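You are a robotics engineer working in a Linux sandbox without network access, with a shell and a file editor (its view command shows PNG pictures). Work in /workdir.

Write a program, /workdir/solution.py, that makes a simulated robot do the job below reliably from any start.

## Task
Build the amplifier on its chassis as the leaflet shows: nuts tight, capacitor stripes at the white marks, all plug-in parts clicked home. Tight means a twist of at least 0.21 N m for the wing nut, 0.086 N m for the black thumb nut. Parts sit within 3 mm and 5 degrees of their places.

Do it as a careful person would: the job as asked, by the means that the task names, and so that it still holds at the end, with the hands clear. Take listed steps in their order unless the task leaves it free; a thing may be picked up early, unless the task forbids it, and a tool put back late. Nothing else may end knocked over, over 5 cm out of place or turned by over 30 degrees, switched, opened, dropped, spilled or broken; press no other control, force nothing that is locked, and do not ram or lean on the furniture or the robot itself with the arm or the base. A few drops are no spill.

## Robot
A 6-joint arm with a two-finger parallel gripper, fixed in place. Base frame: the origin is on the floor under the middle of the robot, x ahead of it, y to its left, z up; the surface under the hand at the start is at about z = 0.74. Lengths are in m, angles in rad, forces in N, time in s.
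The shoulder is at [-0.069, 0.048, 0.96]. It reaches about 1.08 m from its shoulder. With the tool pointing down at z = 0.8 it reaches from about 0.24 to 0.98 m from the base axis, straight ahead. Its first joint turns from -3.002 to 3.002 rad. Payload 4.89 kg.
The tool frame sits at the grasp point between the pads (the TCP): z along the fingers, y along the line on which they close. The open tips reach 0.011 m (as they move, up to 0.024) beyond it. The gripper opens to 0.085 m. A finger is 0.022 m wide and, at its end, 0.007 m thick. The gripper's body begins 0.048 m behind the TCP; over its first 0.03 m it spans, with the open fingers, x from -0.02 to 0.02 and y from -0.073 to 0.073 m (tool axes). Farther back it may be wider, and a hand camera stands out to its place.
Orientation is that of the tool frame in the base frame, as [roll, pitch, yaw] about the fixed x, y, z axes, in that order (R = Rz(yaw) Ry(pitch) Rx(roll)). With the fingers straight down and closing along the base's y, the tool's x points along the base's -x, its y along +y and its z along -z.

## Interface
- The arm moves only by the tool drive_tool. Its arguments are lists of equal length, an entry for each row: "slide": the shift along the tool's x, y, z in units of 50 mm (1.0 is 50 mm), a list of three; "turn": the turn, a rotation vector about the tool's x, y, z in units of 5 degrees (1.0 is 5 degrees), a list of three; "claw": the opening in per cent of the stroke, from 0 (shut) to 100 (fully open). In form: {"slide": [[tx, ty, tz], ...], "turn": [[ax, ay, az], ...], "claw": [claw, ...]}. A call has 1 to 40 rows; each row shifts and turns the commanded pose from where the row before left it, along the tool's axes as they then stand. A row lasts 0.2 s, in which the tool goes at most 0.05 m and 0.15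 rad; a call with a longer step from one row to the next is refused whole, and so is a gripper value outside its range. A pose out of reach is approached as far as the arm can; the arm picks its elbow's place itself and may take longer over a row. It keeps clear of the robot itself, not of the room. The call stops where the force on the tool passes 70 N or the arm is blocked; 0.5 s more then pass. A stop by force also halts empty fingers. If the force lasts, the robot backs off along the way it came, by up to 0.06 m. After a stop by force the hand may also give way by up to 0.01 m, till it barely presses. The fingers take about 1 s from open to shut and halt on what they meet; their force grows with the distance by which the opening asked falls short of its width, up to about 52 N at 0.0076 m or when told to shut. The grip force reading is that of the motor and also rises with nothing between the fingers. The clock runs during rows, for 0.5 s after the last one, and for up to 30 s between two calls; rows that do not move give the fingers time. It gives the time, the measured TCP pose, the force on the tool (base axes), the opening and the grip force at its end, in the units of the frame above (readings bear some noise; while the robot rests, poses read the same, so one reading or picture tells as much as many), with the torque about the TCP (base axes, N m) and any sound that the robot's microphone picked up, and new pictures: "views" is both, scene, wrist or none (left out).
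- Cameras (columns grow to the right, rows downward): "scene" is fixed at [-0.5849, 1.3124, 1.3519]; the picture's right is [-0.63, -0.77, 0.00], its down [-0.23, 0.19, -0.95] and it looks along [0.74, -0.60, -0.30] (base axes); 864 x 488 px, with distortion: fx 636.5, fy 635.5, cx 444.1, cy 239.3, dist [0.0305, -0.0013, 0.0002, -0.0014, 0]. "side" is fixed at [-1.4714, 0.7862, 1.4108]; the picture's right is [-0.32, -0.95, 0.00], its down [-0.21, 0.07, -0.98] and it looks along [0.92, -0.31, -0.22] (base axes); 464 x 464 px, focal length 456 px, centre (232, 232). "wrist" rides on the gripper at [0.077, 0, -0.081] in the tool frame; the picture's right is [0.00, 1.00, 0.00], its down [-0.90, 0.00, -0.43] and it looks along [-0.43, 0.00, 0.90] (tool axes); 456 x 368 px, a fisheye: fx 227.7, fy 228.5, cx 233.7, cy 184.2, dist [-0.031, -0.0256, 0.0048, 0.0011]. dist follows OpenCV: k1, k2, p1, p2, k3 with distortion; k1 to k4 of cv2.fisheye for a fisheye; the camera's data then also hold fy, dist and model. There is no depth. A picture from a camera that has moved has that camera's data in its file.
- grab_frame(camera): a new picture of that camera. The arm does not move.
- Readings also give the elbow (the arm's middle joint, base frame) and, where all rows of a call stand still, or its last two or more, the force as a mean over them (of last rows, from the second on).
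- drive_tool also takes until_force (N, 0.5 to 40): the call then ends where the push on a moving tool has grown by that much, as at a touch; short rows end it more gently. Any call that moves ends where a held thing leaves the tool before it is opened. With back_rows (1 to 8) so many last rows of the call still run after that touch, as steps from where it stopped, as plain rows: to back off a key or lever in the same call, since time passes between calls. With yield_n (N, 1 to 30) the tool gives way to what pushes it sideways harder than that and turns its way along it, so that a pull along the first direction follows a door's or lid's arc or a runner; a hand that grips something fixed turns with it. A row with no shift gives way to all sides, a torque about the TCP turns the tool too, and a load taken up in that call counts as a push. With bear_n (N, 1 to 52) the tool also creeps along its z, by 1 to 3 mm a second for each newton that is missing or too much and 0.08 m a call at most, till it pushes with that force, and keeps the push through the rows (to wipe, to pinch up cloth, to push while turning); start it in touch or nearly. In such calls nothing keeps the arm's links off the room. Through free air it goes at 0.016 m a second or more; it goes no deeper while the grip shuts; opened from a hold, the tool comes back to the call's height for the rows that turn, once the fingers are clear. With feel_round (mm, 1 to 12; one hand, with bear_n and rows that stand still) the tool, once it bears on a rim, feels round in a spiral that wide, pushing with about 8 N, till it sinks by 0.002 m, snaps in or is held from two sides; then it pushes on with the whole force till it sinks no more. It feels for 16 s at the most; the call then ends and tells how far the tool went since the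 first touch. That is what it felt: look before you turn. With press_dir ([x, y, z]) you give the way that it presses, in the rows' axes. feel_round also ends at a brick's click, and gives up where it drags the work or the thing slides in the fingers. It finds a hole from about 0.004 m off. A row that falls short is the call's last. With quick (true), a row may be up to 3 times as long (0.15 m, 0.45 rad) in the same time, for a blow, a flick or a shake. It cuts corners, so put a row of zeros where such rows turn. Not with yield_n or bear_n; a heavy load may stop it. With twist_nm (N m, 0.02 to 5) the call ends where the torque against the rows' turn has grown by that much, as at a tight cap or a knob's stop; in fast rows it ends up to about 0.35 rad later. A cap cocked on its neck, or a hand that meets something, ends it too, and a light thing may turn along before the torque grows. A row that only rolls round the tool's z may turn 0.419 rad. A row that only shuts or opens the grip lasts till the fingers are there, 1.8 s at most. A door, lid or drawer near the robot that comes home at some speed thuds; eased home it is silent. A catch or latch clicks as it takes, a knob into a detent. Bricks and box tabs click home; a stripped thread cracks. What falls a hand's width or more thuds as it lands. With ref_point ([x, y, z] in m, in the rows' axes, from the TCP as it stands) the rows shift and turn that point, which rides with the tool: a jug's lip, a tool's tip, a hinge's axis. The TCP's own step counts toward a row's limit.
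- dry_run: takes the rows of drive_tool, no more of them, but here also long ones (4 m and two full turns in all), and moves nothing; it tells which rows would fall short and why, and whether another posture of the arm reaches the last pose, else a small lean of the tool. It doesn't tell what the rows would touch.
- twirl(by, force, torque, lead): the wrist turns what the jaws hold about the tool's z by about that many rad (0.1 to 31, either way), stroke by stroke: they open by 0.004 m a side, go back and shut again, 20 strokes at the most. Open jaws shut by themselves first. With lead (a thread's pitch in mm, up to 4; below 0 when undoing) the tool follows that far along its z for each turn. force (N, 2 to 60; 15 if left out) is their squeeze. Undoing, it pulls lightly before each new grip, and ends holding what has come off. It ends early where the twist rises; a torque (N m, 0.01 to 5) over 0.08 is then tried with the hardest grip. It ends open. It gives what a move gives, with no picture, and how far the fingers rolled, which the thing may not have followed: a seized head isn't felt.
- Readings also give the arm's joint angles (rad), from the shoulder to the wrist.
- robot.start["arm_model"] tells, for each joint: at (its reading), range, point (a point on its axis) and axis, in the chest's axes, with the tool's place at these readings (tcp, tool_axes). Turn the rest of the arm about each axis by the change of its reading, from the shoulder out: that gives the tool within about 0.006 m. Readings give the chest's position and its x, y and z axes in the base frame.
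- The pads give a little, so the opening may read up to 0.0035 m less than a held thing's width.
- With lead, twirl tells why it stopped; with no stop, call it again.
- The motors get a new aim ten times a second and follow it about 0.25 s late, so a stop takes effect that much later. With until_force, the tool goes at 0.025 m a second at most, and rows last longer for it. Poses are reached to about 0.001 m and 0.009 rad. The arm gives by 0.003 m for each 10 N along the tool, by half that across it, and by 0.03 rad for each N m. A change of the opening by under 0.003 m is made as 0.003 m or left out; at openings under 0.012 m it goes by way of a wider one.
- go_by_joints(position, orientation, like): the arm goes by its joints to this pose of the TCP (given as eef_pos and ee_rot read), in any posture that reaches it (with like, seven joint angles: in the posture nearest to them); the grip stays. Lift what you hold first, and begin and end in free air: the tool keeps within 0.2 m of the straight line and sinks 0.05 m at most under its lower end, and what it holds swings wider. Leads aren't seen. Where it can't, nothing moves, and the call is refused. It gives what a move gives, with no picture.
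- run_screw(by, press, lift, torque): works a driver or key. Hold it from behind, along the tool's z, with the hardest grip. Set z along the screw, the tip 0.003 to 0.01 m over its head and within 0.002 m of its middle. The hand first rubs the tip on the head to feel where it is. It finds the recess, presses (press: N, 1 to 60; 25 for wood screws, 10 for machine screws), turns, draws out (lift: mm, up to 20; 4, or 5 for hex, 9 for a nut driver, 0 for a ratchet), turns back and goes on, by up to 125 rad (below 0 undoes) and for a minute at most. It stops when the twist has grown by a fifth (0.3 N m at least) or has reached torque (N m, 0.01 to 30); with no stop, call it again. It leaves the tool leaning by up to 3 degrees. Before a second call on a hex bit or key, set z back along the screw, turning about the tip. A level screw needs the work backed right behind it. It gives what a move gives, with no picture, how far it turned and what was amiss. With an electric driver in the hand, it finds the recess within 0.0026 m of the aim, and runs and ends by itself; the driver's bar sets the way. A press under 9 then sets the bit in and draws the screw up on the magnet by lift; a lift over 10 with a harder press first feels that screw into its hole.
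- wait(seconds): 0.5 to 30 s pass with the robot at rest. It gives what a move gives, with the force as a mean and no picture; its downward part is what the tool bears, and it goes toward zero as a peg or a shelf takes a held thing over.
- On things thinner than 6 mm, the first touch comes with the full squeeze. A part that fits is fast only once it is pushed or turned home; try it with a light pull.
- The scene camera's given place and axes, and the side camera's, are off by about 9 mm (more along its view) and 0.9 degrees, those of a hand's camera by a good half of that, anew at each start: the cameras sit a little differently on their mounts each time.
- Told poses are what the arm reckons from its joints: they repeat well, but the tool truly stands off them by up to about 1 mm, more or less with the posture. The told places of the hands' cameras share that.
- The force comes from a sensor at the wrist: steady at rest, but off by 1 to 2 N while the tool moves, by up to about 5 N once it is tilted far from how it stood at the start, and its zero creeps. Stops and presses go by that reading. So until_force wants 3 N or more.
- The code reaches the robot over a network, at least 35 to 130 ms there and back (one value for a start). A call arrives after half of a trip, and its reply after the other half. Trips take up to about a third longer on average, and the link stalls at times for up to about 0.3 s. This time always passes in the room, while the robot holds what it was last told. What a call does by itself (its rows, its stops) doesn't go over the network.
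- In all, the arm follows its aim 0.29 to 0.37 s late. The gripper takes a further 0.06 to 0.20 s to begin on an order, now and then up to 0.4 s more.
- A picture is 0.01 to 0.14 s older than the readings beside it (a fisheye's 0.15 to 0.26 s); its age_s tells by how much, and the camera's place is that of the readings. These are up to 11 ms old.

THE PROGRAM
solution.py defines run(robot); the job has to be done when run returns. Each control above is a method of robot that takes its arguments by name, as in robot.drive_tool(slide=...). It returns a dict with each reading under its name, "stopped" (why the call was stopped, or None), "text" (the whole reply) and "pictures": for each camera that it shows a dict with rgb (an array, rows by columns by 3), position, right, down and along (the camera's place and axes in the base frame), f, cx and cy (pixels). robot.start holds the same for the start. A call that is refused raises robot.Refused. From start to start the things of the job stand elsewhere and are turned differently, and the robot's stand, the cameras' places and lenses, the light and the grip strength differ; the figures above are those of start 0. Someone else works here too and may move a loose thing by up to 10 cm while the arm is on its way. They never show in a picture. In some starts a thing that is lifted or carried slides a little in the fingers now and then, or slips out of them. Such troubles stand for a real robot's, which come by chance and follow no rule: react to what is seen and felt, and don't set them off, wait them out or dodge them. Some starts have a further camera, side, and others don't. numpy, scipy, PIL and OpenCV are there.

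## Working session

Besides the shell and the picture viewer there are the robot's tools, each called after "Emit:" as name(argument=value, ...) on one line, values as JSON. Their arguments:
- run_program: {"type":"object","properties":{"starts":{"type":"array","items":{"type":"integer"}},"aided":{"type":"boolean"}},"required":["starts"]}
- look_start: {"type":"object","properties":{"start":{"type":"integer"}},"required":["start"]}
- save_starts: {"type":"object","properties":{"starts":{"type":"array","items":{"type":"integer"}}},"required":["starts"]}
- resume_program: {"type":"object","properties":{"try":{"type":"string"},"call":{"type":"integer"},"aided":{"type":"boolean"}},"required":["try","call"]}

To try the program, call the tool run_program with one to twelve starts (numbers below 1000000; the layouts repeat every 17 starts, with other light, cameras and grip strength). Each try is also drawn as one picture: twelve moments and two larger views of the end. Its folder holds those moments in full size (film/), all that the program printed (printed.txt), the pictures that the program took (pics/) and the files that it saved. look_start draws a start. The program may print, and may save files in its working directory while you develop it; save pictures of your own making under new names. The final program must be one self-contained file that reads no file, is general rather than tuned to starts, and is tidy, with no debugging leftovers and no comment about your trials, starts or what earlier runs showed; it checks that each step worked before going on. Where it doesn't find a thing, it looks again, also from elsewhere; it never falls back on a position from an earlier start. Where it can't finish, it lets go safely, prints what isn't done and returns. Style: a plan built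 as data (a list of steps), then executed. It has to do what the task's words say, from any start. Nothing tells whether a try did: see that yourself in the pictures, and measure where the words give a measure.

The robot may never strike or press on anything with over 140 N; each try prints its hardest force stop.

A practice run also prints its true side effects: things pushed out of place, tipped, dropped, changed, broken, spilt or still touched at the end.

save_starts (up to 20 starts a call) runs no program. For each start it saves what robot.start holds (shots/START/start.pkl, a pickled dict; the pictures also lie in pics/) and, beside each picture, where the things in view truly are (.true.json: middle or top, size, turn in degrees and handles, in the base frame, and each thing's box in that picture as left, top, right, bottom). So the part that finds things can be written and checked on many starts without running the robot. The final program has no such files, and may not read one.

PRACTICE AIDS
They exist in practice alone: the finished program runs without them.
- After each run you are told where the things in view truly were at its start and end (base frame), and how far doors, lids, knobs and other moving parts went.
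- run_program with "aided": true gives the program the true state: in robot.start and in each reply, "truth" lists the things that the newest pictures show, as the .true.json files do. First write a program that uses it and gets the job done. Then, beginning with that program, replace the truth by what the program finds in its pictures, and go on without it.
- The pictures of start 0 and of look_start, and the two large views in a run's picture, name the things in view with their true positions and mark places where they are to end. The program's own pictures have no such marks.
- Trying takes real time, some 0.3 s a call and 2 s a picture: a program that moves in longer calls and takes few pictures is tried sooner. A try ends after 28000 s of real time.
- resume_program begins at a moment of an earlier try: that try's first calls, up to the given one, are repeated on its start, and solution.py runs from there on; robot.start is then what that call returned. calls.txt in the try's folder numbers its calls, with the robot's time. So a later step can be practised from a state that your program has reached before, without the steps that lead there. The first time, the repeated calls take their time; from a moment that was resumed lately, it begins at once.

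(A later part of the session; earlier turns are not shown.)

```bash
cd /workdir; cat dev/lib.py dev/t_find.py dev/t_plan.py dev/par.sh dev/ov.py dev/v3.py; ls data runs; ls runs/032_start3 | head; cat shots/4/pics/*wrist*.true.json | head -c 3000
```

```text
"""loads the source parts into one namespace"""
import glob as _g, pickle, sys, os, time, json
for _f in sorted(_g.glob('/workdir/src/p*.py')):
    exec(compile(open(_f).read(),_f,'exec'))
np.set_printoptions(precision=4,suppress=True,linewidth=170)
def loadv(f,lens,gap=0.085):
    d=pickle.load(open(f,'rb')); v=View(d['pic'],lens,d.get('gap',gap)); v.d=d; v.name=os.path.basename(f)[:-4]; return v
def grid(T,k):
    T=list(T); h=max(t.shape[0] for t in T); w=max(t.shape[1] for t in T)
    T=[np.pad(t,((0,h-t.shape[0]),(0,w-t.shape[1]),(0,0))) for t in T]
    while len(T)%k: T.append(T[0]*0)
    return np.vstack([np.hstack(T[i:i+k]) for i in range(0,len(T),k)])
def overlay(v,solids,pose,around=(),size=420,gamma=.75,box=None,label=None,dots=True):
    e=Edges(v,solids,pose,around,spacing=1.3)
    px=e.pixels if len(e.pixels) else v.pixels(place_of(pose))[None]
    c=(px.min(0)+px.max(0))/2; h=(px.max(0)-px.min(0)).max()/2+10
    if box is not None: c,h=box
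    k=size/(2*h); M=np.array([[k,0,size/2-k*c[0]],[0,k,size/2-k*c[1]]])
    im=cv2.warpAffine(v.raw[...,::-1].copy(),M,(size,size),flags=cv2.INTER_CUBIC)
    im=(255*(im/255.)**gamma).astype(np.uint8)
    if len(e.pixels) and dots:
        s=e.support(np.zeros(len(e.pixels)))
        for p,q in zip(e.pixels,s):
            cv2.circle(im,tuple(int(a) for a in np.rint((M@np.r_[p,1])*8)),6,(0,255,0) if q>.2 else (0,255,255) if q>-.2 else (255,0,255),-1,cv2.LINE_AA,3)
    cv2.putText(im,f'{label or getattr(v,"name","")} {e.score():.2f}',(3,14),0,.5,(255,255,255),1,cv2.LINE_AA)
    return im
def save(name,im): cv2.imwrite(f'/workdir/pics/{name}.png',im)
def fitdims(build,dims,views,pose,lens,fixed=(),cam=False,posedof=(1,1,0,0,0,1),iters=((2,4),(1,3),(1,2),(1,2)),perview=0.0003,around=(),sig=2.0):
    """dims: dict of mm values. Fits dims, pose and optionally the mount."""
    names=[k for k in dims if k not in fixed]; dims=dict(dims); nv=len(views); off=np.zeros((nv,3))
    for scale,reach in iters:
        S=build(**dims); E=[];J=[]
        pert=[build(**{**dims,k:dims[k]+1e-4}) for k in names]
        for vi,v in enumerate(views):
            P=shift(*off[vi])@pose
            e=Edges(v,S,P,around,scale=scale,reach=reach,spacing=3.137); 
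            if not len(e.points): continue
            C=inverse(v.pose)@P; eye=carry(inverse(P),v.eye); cols=[]
            for Sp in pert:
                pts=np.vstack([s.edges(eye,e.step)[0] for s in Sp if s.sharp])
                if len(pts)!=len(e.all_points): cols.append(np.zeros(len(e.points))); continue
                cols.append(((v.project(carry(C,pts[e.kept]))-e.pixels)*e.across).sum(1)/1e-4)
            for a in np.eye(6): cols.append(e.predicted(inverse(v.pose)@turned_about(shift(*a[:3]*1e-6)@P,place_of(P),a[3:]*1e-6))/1e-6)
            for a in np.eye(6): cols.append(e.predicted(inverse(v.pose@nudge(a*1e-6))@P)/1e-6)
            B=np.zeros((len(e.points),3*nv))
            for k in range(3): B[:,3*vi+k]=cols[len(names)+k]
            E.append(e); J.append(np.c_[np.array(cols).T,B])
        lee=np.r_[np.full(len(names),sig),np.array(posedof)*[.01,.01,.01,.1,.1,.1]+1e-9,(np.array([.005]*3+[.02]*3) if cam else np.full(6,1e-9)),np.full(3*nv,perview+1e-9)]
        x=np.zeros(len(lee)); JJ=np.vstack(J); x0=np.r_[np.zeros(len(names)+12),off.ravel()]
        for slack in (2,1.2,.8,.5,.4,.4):
            F=[e.matches(j@x,slack) for e,j in zip(E,J)]
            r=(np.concatenate([f[0] for f in F])-JJ@x); w=np.concatenate([f[1] for f in F])/(1+(r/slack/scale)**2)/(.6*scale)**2
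            N=JJ.T@(JJ*w[:,None])+np.diag(lee**-2.); x=x+np.linalg.solve(N,JJ.T@(w*r)-(x+x0)/lee**2)
        n=len(names)
        for k,d in zip(names,x): dims[k]+=d
        pose=turned_about(shift(*x[n:n+3])@pose,place_of(pose)+x[n:n+3],x[n+3:n+6]); lens.error=lens.error@nudge(x[n+6:n+12]); off+=x[n+12:].reshape(-1,3)
    sd=np.sqrt(np.diag(np.linalg.inv(N)))
    print('rms',np.sqrt((w*r*r).sum()/w.sum()).round(3),'score',np.mean([e.score() for e in E]).round(2),'pose',as_six(pose),'mount',as_six(lens.error),'off sd mm',off.std(0)*1000)
    print(', '.join(f'{k}={dims[k]:.2f}'+(f'(±{s:.1f})' if s>.15 else '') for k,s in zip(names,sd)))
    return dims,pose,off
def ortho(v,pose,hx,hy,res,z=0):
    Xg,Yg=np.meshgrid(np.arange(-hx,hx,res),-np.arange(-hy,hy,res)-res*0)
    m=v.pixels(carry(pose,np.stack([Xg,Yg,Xg*0+z],-1))).astype(np.float32)
    return cv2.remap(v.raw[...,::-1].copy(),m[...,0],m[...,1],cv2.INTER_CUBIC)
def G(d): return type('o',(),d)
def loadp(f,lens,gap=0.085):
    d=json.load(open(f[:-4]+'.json')); d['rgb']=cv2.imread(f)[...,::-1].copy(); v=View(d,lens,gap); v.name=f.split('/')[-3][-7:]+'/'+f.split('/')[-1][:3]; return v
def survey(s):
    r=f'/workdir/data/{s}/'; lens=Lens(); C,lens.error=pickle.load(open(r+'cal.pkl','rb'))
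    return C,[loadv(f,lens) for f in sorted(_g.glob(r+'sv*.pkl'))],[loadv(f,lens) for f in sorted(_g.glob(r+'cal?.pkl'))],pickle.load(open(r+'truth.pkl','rb'))
TRUE={'rubber pad':PAD,'ring transformer':RING,'clamp disc':DISC,'green main board':BOARD,'wing nut':WING_NUT,'black thumb nut':THUMB_NUT,'yellow fuse cover':COVER,'blue relay':RELAY,'striped capacitor':CAPACITOR,'red amplifier card':CARD,'blue control board':CONTROL,'grey ribbed knob':GREY_KNOB,'orange ribbed knob':ORANGE_KNOB,'white ceramic fuse':FUSE,'disc rest':DISC_REST}
KINDS={k.name:k for k in list(globals().values()) if isinstance(k,Kind)}
def world_of(s):
    "world from the truth-seeded poses"
    C,V,K,truth=survey(s); V=V+K[:1]; w=World(); R=Relief(V,C); w.things=[Thing(CHASSIS,C,False),Thing(LEAFLET,R.leaflet(),False)]
    w.things+=[Thing(KINDS[n],P) for n,P in pickle.load(open('/workdir/dev/poses.pkl','rb'))[s] if n!='disc rest']
    F=sightings(V,CARD_RACK,.74,lambda p:length(p-carry(C,[.24,-.05,0]))<.06); w.things.append(Thing(CARD_RACK,F[0][1],False))
    for t in w.things: R.leave_out(t.kind,t.pose,.012 if t.kind not in (PAD,DISC) else .02)
    w.take_relief(R); return w,C
def kin(s=0): return Kinematics(pickle.load(open(f'/workdir/shots/{s}/start.pkl','rb')))
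def render(v,scene,c,h,size=420):
    k=2*h/size; px=c+k*(np.mgrid[:size,:size].T-size/2)
    _,paint,face,normal=trace([*scene,(finger_solids(v.gap),v.tool)],v.eye,v.rays(px.reshape(-1,2)))
    im=(shaded(paint,normal)*(.85+.15*normal[:,:1])).reshape(size,size,3)[...,::-1]
    real=cv2.remap(v.raw[...,::-1].copy(),px[...,0].astype('f'),px[...,1].astype('f'),cv2.INTER_CUBIC)
    g=lambda a:(255*(np.clip(a,0,255)/255.)**.75).astype(np.uint8)
    return g(real),g(im)
from lib import *
BIG=[(BOARD,1,0),(PAD,1,.02),(DISC,1,.02),(RING,1,0),(COVER,1,0),(CONTROL,1,0),(CARD,2,0),(CAPACITOR,2,0),(CARD_RACK,1,0)]
SMALL=[(RELAY,1,0),(FUSE,2,.0103),(WING_NUT,1,0),(THUMB_NUT,2,0),(ORANGE_KNOB,1,0),(GREY_KNOB,2,0)]
for s in map(int,sys.argv[1:]):
    C,V,K,truth=survey(s); V=V+K[:1]; t0=time.time()
    R=Relief(V,C); L=R.leaflet(); known=[(CHASSIS,C)]+([(LEAFLET,L)] if L is not None else [])
    line=f'{s}: '; h0=R.heights.copy()
    def clear(p,known,m=.002):
        for k,P in known:
            if cv2.pointPolygonTest(cv2.convexHull(np.float32(carry(P,k.corners)[:,:2])),tuple(p[:2]),True)>-m: return False
        return True
    def wanted(p): return R.at(R.bench,p) and length(p[:2]-place_of(C)[:2])<.62 and clear(p,[q for q in known if q[0] is not CARD_RACK])
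    for group in [[b] for b in BIG]+[SMALL]:
        F=sorted([(sc,kind,P) for kind,n,lev in group for sc,P in sightings(V,kind,.74+lev,wanted,[(CHASSIS.solids,C)])],key=lambda f:-f[0])
        taken=[]
        for sc,kind,P in F:
            if clear(kind.middle_at(P),[(k,p) for _,k,p in taken],.004) and wanted(kind.middle_at(P)): taken.append((sc,kind,P))
        for kind,n,lev in group:
            F=[(sc,P) for sc,k,P in taken if k is kind]
            tr=[np.array(t['centre']) for t in truth if TRUE.get(t['name']) is kind]
            def ok(P): return not tr or min(length((kind.middle_at(P)-c)[:2]) for c in tr)<.008
            good=[f for f in F if ok(f[1])][:n]; bad=[f for f in F if not ok(f[1])] if tr else F[n:]
            if len(good)<len(tr) or (bad and good and bad[0][0]>good[-1][0]-.08 and len(tr) in (0,n)):
                line+=f"{kind.name[:6]} {'/'.join('%d'%(100*g[0]) for g in good)}({(int(100*bad[0][0]),carry(inverse(C),place_of(bad[0][1]))[:2].round(2).tolist()) if bad else ''}) "
            known+=[(kind,f[1]) for f in F[:n]]
    print(line,f'{time.time()-t0:.0f}s',flush=True)
    for k,P in known: R.leave_out(k,P,.012)
    im=cv2.applyColorMap(np.uint8(R.heights/.3*255),cv2.COLORMAP_JET); im[R.heights==0]=(200,200,200); im[(R.heights==0)&(h0>0)]=(120,120,120); im[~R.bench]=0
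    for k,P in known: cv2.polylines(im,[cv2.convexHull(np.int32(np.rint(R.index(carry(P,k.corners)))))],True,(0,0,0))
    cv2.imwrite(f'/workdir/pics/rel{s:02d}.png',im[::-1])
from lib import *
B=lambda x,y,z,R=UPRIGHT:shift((47+x)*MM,y*MM,(20+z)*MM)@R
SEATS=[(PAD,shift(-.118,0,.008)),(RING,shift(-.118,0,.012)),(DISC,shift(-.118,0,.042)),(WING_NUT,shift(-.118,0,.049)),(BOARD,B(0,0,0)),(THUMB_NUT,B(-96,61,6)),(THUMB_NUT,B(96,-61,6)),
 (FUSE,B(-50,-19,15,X_UP)),(FUSE,B(-50,-41,15,X_UP)),(RELAY,B(-66,28,2)),(COVER,B(-66,-30,2)),(CAPACITOR,B(-15,40,2)),(CAPACITOR,B(-15,-40,2)),(CARD,B(30,30,2)),(CARD,B(68,30,2)),(CONTROL,B(48,-34,2)),(GREY_KNOB,B(28,-34,22)),(GREY_KNOB,B(53,-34,22)),(ORANGE_KNOB,B(78,-34,22))]
def d(m): return f'c{m.cost:.2f} lean {lean_of(m.source@m.hold)/DEG:.0f}/{lean_of(m.goal@m.hold)/DEG:.0f} w{m.width*1e3:.0f} tip{(carry(m.hold,[0,0,tip_depth(m.width)])*1e3).round(1)}'
for s in map(int,sys.argv[1:]):
    w,C=world_of(s); p=Planner(w,kin(s)); print('==',s)
    for kind,S in SEATS:
        t=[t for t in w.things if t.kind is kind and t.loose]
        if not t: print(kind.name,'missing'); continue
        t=t[0]; t0=time.time(); leans=(0,LEAN_LIMIT) if kind in(CARD,BOARD) else (0,.01)
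        M=p.moves(t,[C@S@turn(0*Z)],leans if leans[1]>.1 else (0,.02)); txt=''
        if not M:
            for st in (UPRIGHT,t.pose):
                for spot,free in p.spots(t,place_of(C@S)):
                    M=p.moves(t,p.resting_places(t,st,spot,free))
                    if M: break
                if M: break
            if M:
                txt=('stand ' if st is UPRIGHT else 'SHIFT ')+d(M[0]); t.pose=M[0].goal; M=p.moves(t,[C@S],leans if leans[1]>.1 else (0,.02))
        print(f'{kind.name:16s}',txt,'|',d(M[0]) if M else 'NONE',f'{time.time()-t0:.1f}s',flush=True)
        t.pose=C@S; t.loose=False
cd /workdir/dev; export OMP_NUM_THREADS=1 OPENBLAS_NUM_THREADS=1
python $1 0 1 2 3 4 5 6 7 8 > /tmp/o1 2>&1 & python $1 9 10 11 12 13 14 15 16 > /tmp/o2 2>&1; wait; cat /tmp/o1 /tmp/o2
from lib import *
import glob
r=sys.argv[1]; F=sorted(glob.glob(f'/workdir/runs/{r}*/o*.png'))
if len(sys.argv)>2: F=[f for f in F if any(k in os.path.basename(f) for k in sys.argv[2:])]
save('a',grid([cv2.resize(cv2.imread(f),(280,280),interpolation=cv2.INTER_AREA) for f in F[:20]],5)); print([os.path.basename(f) for f in F[:20]])
from lib import *
import glob
r=sys.argv[1]; lens=Lens(); L=lambda n:loadv(glob.glob(f'/workdir/runs/{r}_start*/{n:02d}_*.pkl')[0],lens)
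T=[]
for n in sys.argv[2:]:
    v=L(int(n)); im=v.raw[40:330,90:380,::-1]; im=cv2.resize(im,(380,380),interpolation=cv2.INTER_CUBIC); cv2.putText(im,v.name,(3,14),0,.5,(255,255,255),1); T.append(im)
save('a',grid(T,4))
data:
0
1
10
11
12
13
14
15
16
2
3
4
5
6
7
8
9
st_board.pkl
st_caps.pkl
st_cards.pkl
st_control.pkl
st_cover.pkl
st_fuses.pkl
st_knobs.pkl
st_nut2.pkl
st_nut2done.pkl
st_nut2on.pkl
st_nuts.pkl
st_relay.pkl
st_wing.pkl
st_wingon.pkl

runs:
002_start3
003_start0
004_start0
005_start0
006_start0
007_start0
008_start0
008_start3
009_start1
009_start2
009_start4
009_start5
009_start6
009_start7
009_start8
009_start9
010_start1
010_start10
010_start11
010_start12
010_start13
010_start14
010_start15
010_start16
010_start2
011_start4
012_start3
013_start3
014_start3
015_start3
016_start3
017_start3
018_start3
019_start3
020_start3
021_start3
022_start3
023_start3
024_start3
025_start3
026_start3
027_start3
028_start3
029_start3
030_start3
031_start3
032_start3
01_see.pkl
02_hover.pkl
03_held.pkl
04_over.pkl
05_in.pkl
06_done.pkl
07_see.pkl
08_hover.pkl
09_held.pkl
10_over.pkl
{"time_s": 0.0, "things": [{"name": "rubber pad", "centre": [0.274, 0.678, 0.762], "size": [0.056, 0.056, 0.004], "yaw": -25.0, "tilt": 0, "foot_top_z": [0.76, 0.764], "box": [335, 185, 357, 209]}, {"name": "ring transformer", "centre": [0.203, 0.608, 0.755], "size": [0.058, 0.058, 0.03], "yaw": 113.0, "tilt": 0, "foot_top_z": [0.74, 0.77], "box": [308, 150, 337, 180]}, {"name": "clamp disc", "centre": [0.31, 0.756, 0.762], "size": [0.048, 0.048, 0.004], "yaw": -25.0, "tilt": 0, "foot_top_z": [0.76, 0.764], "box": [361, 199, 377, 218]}, {"name": "green main board", "centre": [0.956, 0.499, 0.753], "size": [0.21, 0.14, 0.026], "yaw": 10.0, "tilt": 0, "foot_top_z": [0.74, 0.766]}, {"name": "wing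 nut", "centre": [0.284, 0.834, 0.746], "size": [0.032, 0.012, 0.016], "yaw": 4.0, "tilt": 90, "foot_top_z": [0.74, 0.752], "box": [387, 189, 394, 201]}, {"name": "black thumb nut", "centre": [0.096, 0.652, 0.748], "size": [0.016, 0.016, 0.02], "yaw": -140.0, "tilt": 90, "foot_top_z": [0.74, 0.756], "box": [340, 109, 351, 121]}, {"name": "black thumb nut", "centre": [0.144, 0.723, 0.748], "size": [0.016, 0.016, 0.02], "yaw": 135.0, "tilt": 90, "foot_top_z": [0.74, 0.756], "box": [364, 134, 375, 146]}, {"name": "yellow fuse cover", "centre": [0.888, 0.202, 0.749], "size": [0.045, 0.045, 0.019], "yaw": -19.0, "tilt": 0, "foot_top_z": [0.74, 0.759], "box": [171, 326, 187, 335]}, {"name": "blue relay", "centre": [0.32, 0.623, 0.746], "size": [0.029, 0.013, 0.027], "yaw": -147.0, "tilt": 90, "foot_top_z": [0.74, 0.753], "box": [311, 202, 327, 220]}, {"name": "striped capacitor", "centre": [0.816, 0.33, 0.76], "size": [0.025, 0.025, 0.04], "yaw": 8.0, "tilt": 0, "foot_top_z": [0.74, 0.78]}, {"name": "striped capacitor", "centre": [0.767, 0.293, 0.76], "size": [0.025, 0.025, 0.04], "yaw": -80.0, "tilt": 0, "foot_top_z": [0.74, 0.78], "box": [192, 315, 201, 325]}, {"name": "red amplifier card", "centre": [0.384, 0.494, 0.747], "size": [0.015, 0.05, 0.044], "yaw": 174.0, "tilt": 90, "foot_top_z": [0.74, 0.755], "box": [251, 228, 274, 244]}, {"name": "red amplifier card", "centre": [0.701, 0.317, 0.75], "size": [0.015, 0.05, 0.044], "yaw": 42.0, "tilt": 100, "foot_top_z": [0.737, 0.764], "box": [193, 305, 211, 315]}, {"name": "blue control board", "centre": [0.741, 0.391, 0.755], "size": [0.08, 0.03, 0.031], "yaw": -35.0, "tilt": 0, "foot_top_z": [0.74, 0.771], "box": [215, 310, 235, 325]}, {"name": "grey ribbed knob", "centre": [0.431, 0.219, 0.748], "size": [0.016, 0.016, 0.016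], "yaw": 91.0, "tilt": 0, "foot_top_z": [0.74, 0.756]}, {"name": "grey ribbed knob", "centre": [0.551, 0.252, 0.748], "size": [0.016, 0.016, 0.016], "yaw": -53.0, "tilt": 0, "foot_top_z": [0.74, 0.756]}]}
```

View /workdir/start0/pics/000_scene.png

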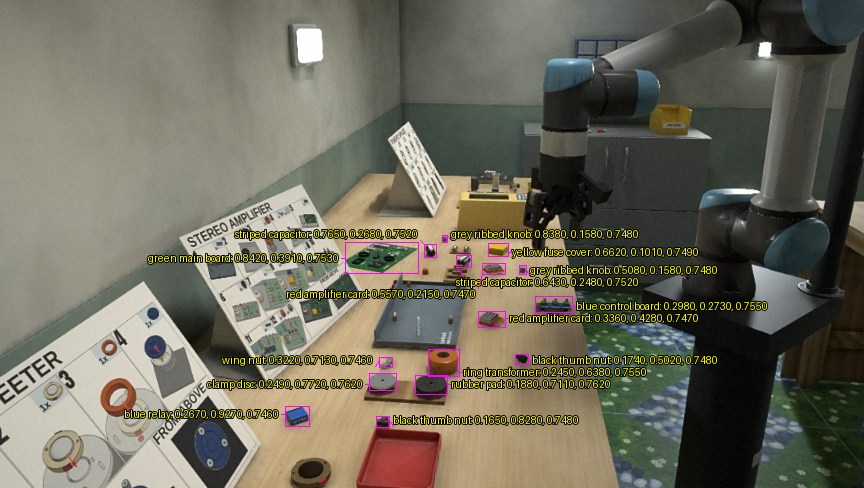

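```bash
cd /workdir; ls runs/032_start3 runs/032_start3/film | head -50; tail -5 runs/032_start3/calls.txt | cut -c1-400; for r in 014 015 016 017 018 019 020 021 022 023 024 025 026 027 028 029 030 031 032; do echo "== $r"; cut -c1-260 runs/${r}_start3/printed.txt | head -14; done | head -150
```

```text
runs/032_start3:
01_see.pkl
02_hover.pkl
03_held.pkl
04_over.pkl
05_in.pkl
06_done.pkl
07_see.pkl
08_hover.pkl
09_held.pkl
10_over.pkl
11_in.pkl
12_done.pkl
calls.txt
film
film.png
o01_see.png
o03_held.png
o04_base.png
o04_inhand.png
o05_inhand.png
o07_see.png
o09_held.png
o10_base.png
o10_inhand.png
o11_inhand.png
pics
printed.txt
solution.py

runs/032_start3/film:
00_1810s.png
01_1810s.png
02_1810s.png
03_1905s.png
04_1905s.png
05_1905s.png
06_1905s.png
07_1905s.png
08_1905s.png
09_1961s.png
10_1961s.png
11_1961s.png
1166 1956.1 s drive_tool
1167 1958.2 s drive_tool
1168 1959.5 s drive_tool
1169 1961.0 s drive_tool
1170 1961.1 s grab_frame
== 014
0.47728113797729993 [-0.1184  0.0004  0.0461  0.     -0.      1.5576] [ 0.0003 -0.0013 -0.0033 -0.0045 -0.0133 -1.1461]
0.032 [0.2, -0.12, 0.15]
0 2.681 [0.47, -0.09, 0.04] 0.032 
1 2.656 [0.32, -0.11, 0.21] 0.032 
2 2.643 [-0.26, 0.16, 0.3] 0.032 
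3 2.62 [-0.18, 0.15, 0.12] 0.032 
4 2.604 [-0.34, 0.13, 0.25] 0.032 
5 2.581 [-0.26, 0.18, 0.19] 0.032 
6 2.56 [-0.05, 0.21, 0.09] 0.032 
7 2.54 [-0.29, 0.29, 0.19] 0.032 
8 2.522 [0.14, -0.09, 0.36] 0.032 
9 2.501 [-0.34, 0.34, 0.17] 0.032 
10 2.48 [0.28, -0.14, 0.15] 0.032 
11 2.463 [0.1, -0.1, 0.33] 0.032 
== 015
0.0031 [-0.29, 0.06, -0.13] [0.86 0.15 0.63]
0 -2.037 [0.2, -0.08, 0.28] 0.0031 
1 -2.063 [-0.05, 0.05, 0.25] 0.0031 
2 -2.089 [0.15, -0.04, 0.37] 0.0031 
3 -2.115 [-0.13, 0.1, 0.3] 0.0031 
4 -2.142 [0.27, -0.07, 0.41] 0.0031 
5 -2.168 [-0.18, 0.26, 0.35] 0.0031 
6 -2.192 [0.16, 0.07, 0.32] 0.0031 
7 -2.222 [0.25, 0.01, 0.4] 0.0031 
8 -2.246 [-0.04, 0.23, 0.34] 0.0031 
9 -2.278 [-0.22, 0.23, 0.49] 0.0031 
10 -2.302 [0.15, 0.1, 0.4] 0.0031 
11 -2.332 [-0.24, 0.21, 0.46] 0.0031 
12 -2.354 [-0.11, 0.15, 0.43] 0.0031 
== 016
main board scores [55.3, 42.5, 38.2] hover d [-0.1, -0.1, -0.0] lean 0 gap 0.02 F [1.0, -0.0, 0.1] [0.5, -0.2, 0.7] closing moved [-1.2, 0.1, -0.4]
  in hand [0.2, -0.2, 0.0] [0.2, 0.2, 0.0] 0.53
  base moved [0.8, -0.5, -0.0] 0.52
  probe 10.7:0 10.2:0 8.8:0 8.4:0 7.0:0 6.5:0 5.0:-0 4.2:-0 3.0:-0 2.6:-0 1.0:0 0.8:1 0.5:4 0.4:7 0.5:9 0.5:12(-2,2) 
state board clock 429.3
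thumb nut scores [16.2, 14.5, 15.4] hover d [-0.2, -0.1, 0.0] lean 60 gap 0.0156 F [0.3, -1.7, -0.8] [0.2, -1.9, -0.7] closing moved [0.0, -0.5, 0.4]
  in hand [0.5, 0.0, 0.3] [0.0, 0.2, 0.0] 0.05
  probe 1.8:0 1.2:0 0.1:0 0.1:3 
thumb nut scores [29.9, 12.3, 23.5] hover d [-0.1, -0.0, -0.0] lean 60 gap 0.0156 F [2.6, 3.1, -1.1] [2.6, 3.1, -1.1] closing moved [0.0, -0.4, 0.4]
  in hand [0.9, 0.1, 0.1] [-0.0, -0.4, -0.0] 0.01
  probe 2.3:0 1.3:0 0.0:0 -0.0:3 
state nuts clock 513.4
== 017
thumb nut scores [6.4, -7.3, 7.1] hover d [-0.6, -0.2, -0.0] lean 0 gap 0.0156 F [0.2, -0.6, 0.1] [0.3, -0.5, 0.3] closing moved [-0.9, 0.1, -0.0]
  in hand [-0.5, 0.2, 0.1] [-0.1, 0.6, 0.0] 0.34
  base moved [1.0, -0.2, 0.0] 0.55
  probe 7.8:-0 6.8:-0 5.1:-1 5.1:-0 5.0:3 5.0:6 5.0:8 
tip z in nut [ 0.5096 -0.2068  3.7802] q6 0.059
[('fingers rolled', 18.326), ('strokes', 7)] 0.0221 z 4.180087052038983
[('fingers rolled', 15.708), ('strokes', 6)] 0.0224 z 3.677658429327879
[('stopped', 'the twist at the wrist rose to the torque asked for'), ('fingers rolled', 3.526), ('strokes', 4)] 0.0224 z 3.579888722818114
0.0143 [0.0, -0.05, -0.09] [ 0.59 -0.47  0.18]
[(0.02, ''), (0.12, ''), (0.1, ''), (0.11, ''), (0.08, ''), (0.15, ''), (0.15, ''), (0.18, ''), (0.16, ''), (0.1, ''), (0.22, ''), (0.2, ''), (0.16, ''), (0.3, ''), (0.14, ''), (0.23, ''), (0.21, ''), (0.21, ''), (0.23, ''), (0.26, ''), (0.22, ''), (0.27, ''),
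thumb nut scores [11.8, 1.1, 17.7] hover d [-0.7, -0.1, -0.0] lean 0 gap 0.0156 F [0.3, -0.3, -0.3] [0.3, -0.3, -0.2] closing moved [-0.8, -0.5, -0.0]
  in hand [1.4, 0.0, 0.1] [0.0, 1.0, 0.0] 0.48
  base moved [-1.0, 0.7, 0.0] 0.49
  probe 8.2:-0 7.4:0 7.4:3 7.4:5 7.4:8 7.4:10 
== 018
[0.3, 0.1, 7.4] 806.4
clock: 814.0
eef_pos: [0.6008, -0.0001, 0.795]
ee_rot: [-3.137, 0.016, 3.129]
ft_force: [-0.9, -1.4, 0.4]
mean force: [-0.72, -1.6, 7.47]
torque: [0.03, -0.01, 0.04]
finger_gap: 0.0143
gripper_force: 59.4
joint angles: [-0.25, 0.436, 0.0, 2.046, 2.499, 1.573, -0.237]
elbow: [0.236, -0.0379, 1.3449]
joints allow a turn about the tool's z of: [3.142, -2.793]
the tool went since the first touch: [-0.0025, 0.0015, -0.002]
chest position: [0.0002, -0.0001, 0.96]
== 019
stopped in row 3: the held thing left the tool; the commanded pose is now the measured one
stopped in row 3: the held thing left the tool; the commanded pose is now the measured one
stopped in row 3: the torque grew by the amount asked; the commanded pose is now the measured one
stopped in row 3: the torque grew by the amount asked; the commanded pose is now the measured one
stopped in row 3: the torque grew by the amount asked; the commanded pose is now the measured one
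stopped in row 2: the torque grew by the amount asked; the commanded pose is now the measured one
stopped in row 2: the torque grew by the amount asked; the commanded pose is now the measured one
stopped in row 3: the torque grew by the amount asked; the commanded pose is now the measured one
stopped in row 3: the torque grew by the amount asked; the commanded pose is now the measured one
stopped in row 3: the torque grew by the amount asked; the commanded pose is now the measured one
stopped in row 3: the torque grew by the amount asked; the commanded pose is now the measured one
stopped in row 3: the torque grew by the amount asked; the commanded pose is now the measured one
stopped in row 3: the torque grew by the amount asked; the commanded pose is now the measured one
stopped in row 3: the torque grew by the amount asked; the commanded pose is now the measured one
== 020
0.0203
0.0135 [(0.0151, 17.1, 0.05), 0.11, 0.11, 0.1, 0.13, 0.14, 0.1, 0.09, 0.07, 0.11, 0.09, 0.03, 0.03] 0.0151
0.0135 [(0.0148, 5.0, 0.01), 0.01, 0.06, 0.1, 0.13, 0.12, 0.09, 0.11, 0.1, 0.07, 0.08, 0.08, 0.02] 0.0151
0.012 [(0.0148, 22.1, -0.04), 0.02, 0.1, 0.15, 0.18, 0.15, 0.16, 0.16, 0.17, 0.13, 0.13, 0.14, 0.13] 0.0156
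0.01 [(0.0156, 34.7, 0.05), 0.05, 0.03, -0.01, 0.03, 0.09, 0.18, 0.23, 0.25, 0.27, 0.28, 0.22, 0.25] 0.0151
0.0 [(0.0156, 60.3, 0.06), 0.33, 0.17, 0.29, 0.16, 0.17, 0.07, 0.07, 0.02, 0.01, 0.12, 0.13, 0.38] 0.0143
== 021
fuse scores [53.1, 52.0, 42.1] hover d [0.1, -0.0, -0.0] lean 0 gap 0.032 F [0.2, -0.2, 0.4] [0.5, -0.4, 0.8] closing moved [-0.0, -0.2, 0.6]
  in hand [1.0, -0.2, 0.0] [-0.1, 0.0, -0.0] 0.19
  base moved [0.1, 0.0, 0.0] 0.57
  probe 2.5:2 2.1:4(-3,-0) 1.5:5(-4,1) 1.3:5(-3,-0) 1.0:8(-5,2) 1.0:11(-5,1) 1.0:14(-6,3) 1.0:17(-7,4) 1.0:20(-8,4) 0.8:22(-8,4) 0.7:23(-8,3) 0.3:24(-9,5) -0.8:25(-7,7) -1.2:26(-7,7) -1.3:30(-8,7) -1.3:32(-8,7) -1.4:33(-8,7) -1.4:35(-9,7) -1.5:38(-10,7) -1.6:4
379]
elbow: [0.1401, -0.0232, 1.3771]
joints allow a turn about the tool's z of: [3.316, -2.618]
chest position: [-0.0001, 0.0002, 0.96]
chest axes: [[1.0, 0.0, 0.0], [0.0, 1.0, 0.0], [0.0, 0.0, 1.0]]
fuse scores [46.2, 39.3, 41.4] hover d [0.7, -0.6, -0.0] lean 0 gap 0.032 F [-0.1, 0.1, -0.4] [-0.0, -0.1, 0.1] closing moved [0.0, -0.0, 0.6]
  in hand [1.2, -0.2, 0.1] [0.0, -0.0, 0.0] 0.36
  base moved [0.5, -0.2, 0.0] 0.6
  probe 2.4:2(-2,-1) 2.1:2(-2,-1) 1.4:4(-3,-1) 1.1:5(-4,1) 1.0:8(-4,-1) 1.0:11(-5,2) 1.0:14(-6,2) 1.0:16(-5,0) 1.0:20(-7,3) 0.8:22(-8,3) 0.4:23(-7,1) -0.4:24(-8,3) -1.1:26(-8,4) -1.4:28(-9,4) -1.4:28(-9,4) -1.5:31(-10,4) -1.6:34(-10,4) -1.7:37(-11,4) -1.7:39(-
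0.367]
== 022
  probe 3.1:0 2.3:1 2.2:3 2.0:6 1.9:8 1.7:11(-2,1) 1.6:14(-3,1) 1.6:16(-3,1) 1.5:19(-4,2) 1.5:19(-4,2) 1.5:22(-4,2) 1.4:25(-5,2) 1.4:27(-6,2) 1.4:30(-6,3) 1.3:33(-7,3) 1.3:35(-8,3) 1.3:38(-8,3) 1.3:41(-9,4) 1.2:43(-9,4) 1.2:46(-10,4) 
  probe 3.3:-0 2.4:-0 2.1:2 1.9:5 1.8:8 1.7:11(-2,1) 1.7:14(-2,2) 1.6:16(-3,2) 1.6:17(-3,2) 1.5:19(-4,2) 1.5:22(-4,2) 1.5:25(-5,3) 1.4:28(-5,3) 1.4:30(-6,3) 1.4:33(-7,3) 1.3:36(-7,4) 1.3:39(-8,4) 1.3:41(-8,4) 1.3:44(-9,4) 1.3:47(-9,5) 
  probe 2.7:0 1.7:0 0.8:-0 0.1:1 0.1:3 0.1:5 
  probe 3.0:0 1.6:0 0.8:0 0.3:2 0.3:3 0.3:6 
  probe 3.0:0 2.1:1 1.1:0 0.5:1 0.5:3 0.5:6 
== 023
0.032 [0.81 0.26 0.25] [ 0.87 -0.44  0.17]
[(np.float64(1.2), -1, ''), (np.float64(2.8), -1, ''), (np.float64(2.7), -1, ''), (np.float64(3.7), -2, ''), (np.float64(4.6), -1, ''), (np.float64(5.8), -1, ''), (np.float64(6.9), -1, ''), (np.float64(7.7), -2, ''), (np.float64(8.8), -1, ''), (np.float64(10.5
[(np.float64(15.4), 0, ''), (np.float64(14.6), 0, ''), (np.float64(13.5), 0, ''), (np.float64(12.2), 0, ''), (np.float64(11.4), 0, ''), (np.float64(10.5), -1, ''), (np.float64(9.4), -1, ''), (np.float64(8.3), -1, ''), (np.float64(7.4), 0, ''), (np.float64(6.5)
== 024
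0 -0.6 0.15
1.5707963267948966 -0.6 0.15
-1.5707963267948966 -0.6 0.18
0 0.2 0.12
1.5707963267948966 0.2 0.1
3.141592653589793 0.2 0.1
== 025
  probe 3.0:0 2.1:1 2.0:3 1.9:5 1.7:8 1.7:11(-2,1) 1.7:14(-3,1) 1.6:16(-3,1) 1.6:19(-4,2) 1.6:19(-4,2) 1.5:22(-5,2) 1.5:24(-5,2) 1.4:27(-6,3) 1.4:30(-6,3) 1.4:33(-7,3) 1.3:35(-8,3) 1.3:38(-8,3) 1.3:41(-9,4) 1.3:43(-9,4) 1.3:46(-10,4) 1.2:49(-10,4) 1.2:51(-11,5
clock: 1453.1
eef_pos: [0.4993, -0.0316, 0.8001]
ee_rot: [-3.14, 0.009, 3.134]
ft_force: [-9.7, 4.4, 49.6]
mean force: [-9.0, 4.28, 45.83]
torque: [-0.02, 0.31, 0.04]
finger_gap: 0.0
gripper_force: 49.4
joint angles: [-0.38, 0.255, 0.0, 2.318, 2.58, 1.571, -0.375]
elbow: [0.162, -0.033, 1.3711]
joints allow a turn about the tool's z of: [3.316, -2.618]
chest position: [-0.0008, -0.0, 0.96]
chest axes: [[1.0, 0.0, 0.0011], [0.0, 1.0, -0.0002], [-0.0011, 0.0002, 1.0]]
== 026
[([0.521, -0.032, 0.774], 90.0, 14, [0.769, 0.78]), ([0.499, -0.032, 0.774], 90.0, 15, [0.769, 0.779])]
0.032
[([0.521, -0.031, 0.776], 90.0, 6, [0.771, 0.781]), ([0.499, -0.032, 0.774], 90.0, 15, [0.769, 0.779])]
  probe 3.7:2 3.1:4 2.9:5 2.6:7 2.3:8 0.5:6[[('heard', 'snap')]] -0.0:8(-0,-2) 0.1:10 0.1:13 0.1:15 -0.0:18 -0.0:21(-2,2) -0.0:23 -0.1:26(-3,3) -0.1:28(-3,1) -0.1:31(-3,1) -0.1:34(-4,1) -0.2:36(-4,1) -0.2:39(-5,2) -0.2:42(-5,2) -0.2:44(-6,2) -0.3:47(-7,2) 
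[([0.521, -0.031, 0.772], 90.0, 15, [0.769, 0.776]), ([0.499, -0.032, 0.774], 90.0, 15, [0.769, 0.78])]
[([0.521, -0.031, 0.772], 90.0, 15, [0.769, 0.776]), ([0.499, -0.032, 0.774], 90.0, 15, [0.769, 0.78])]
0.032
```

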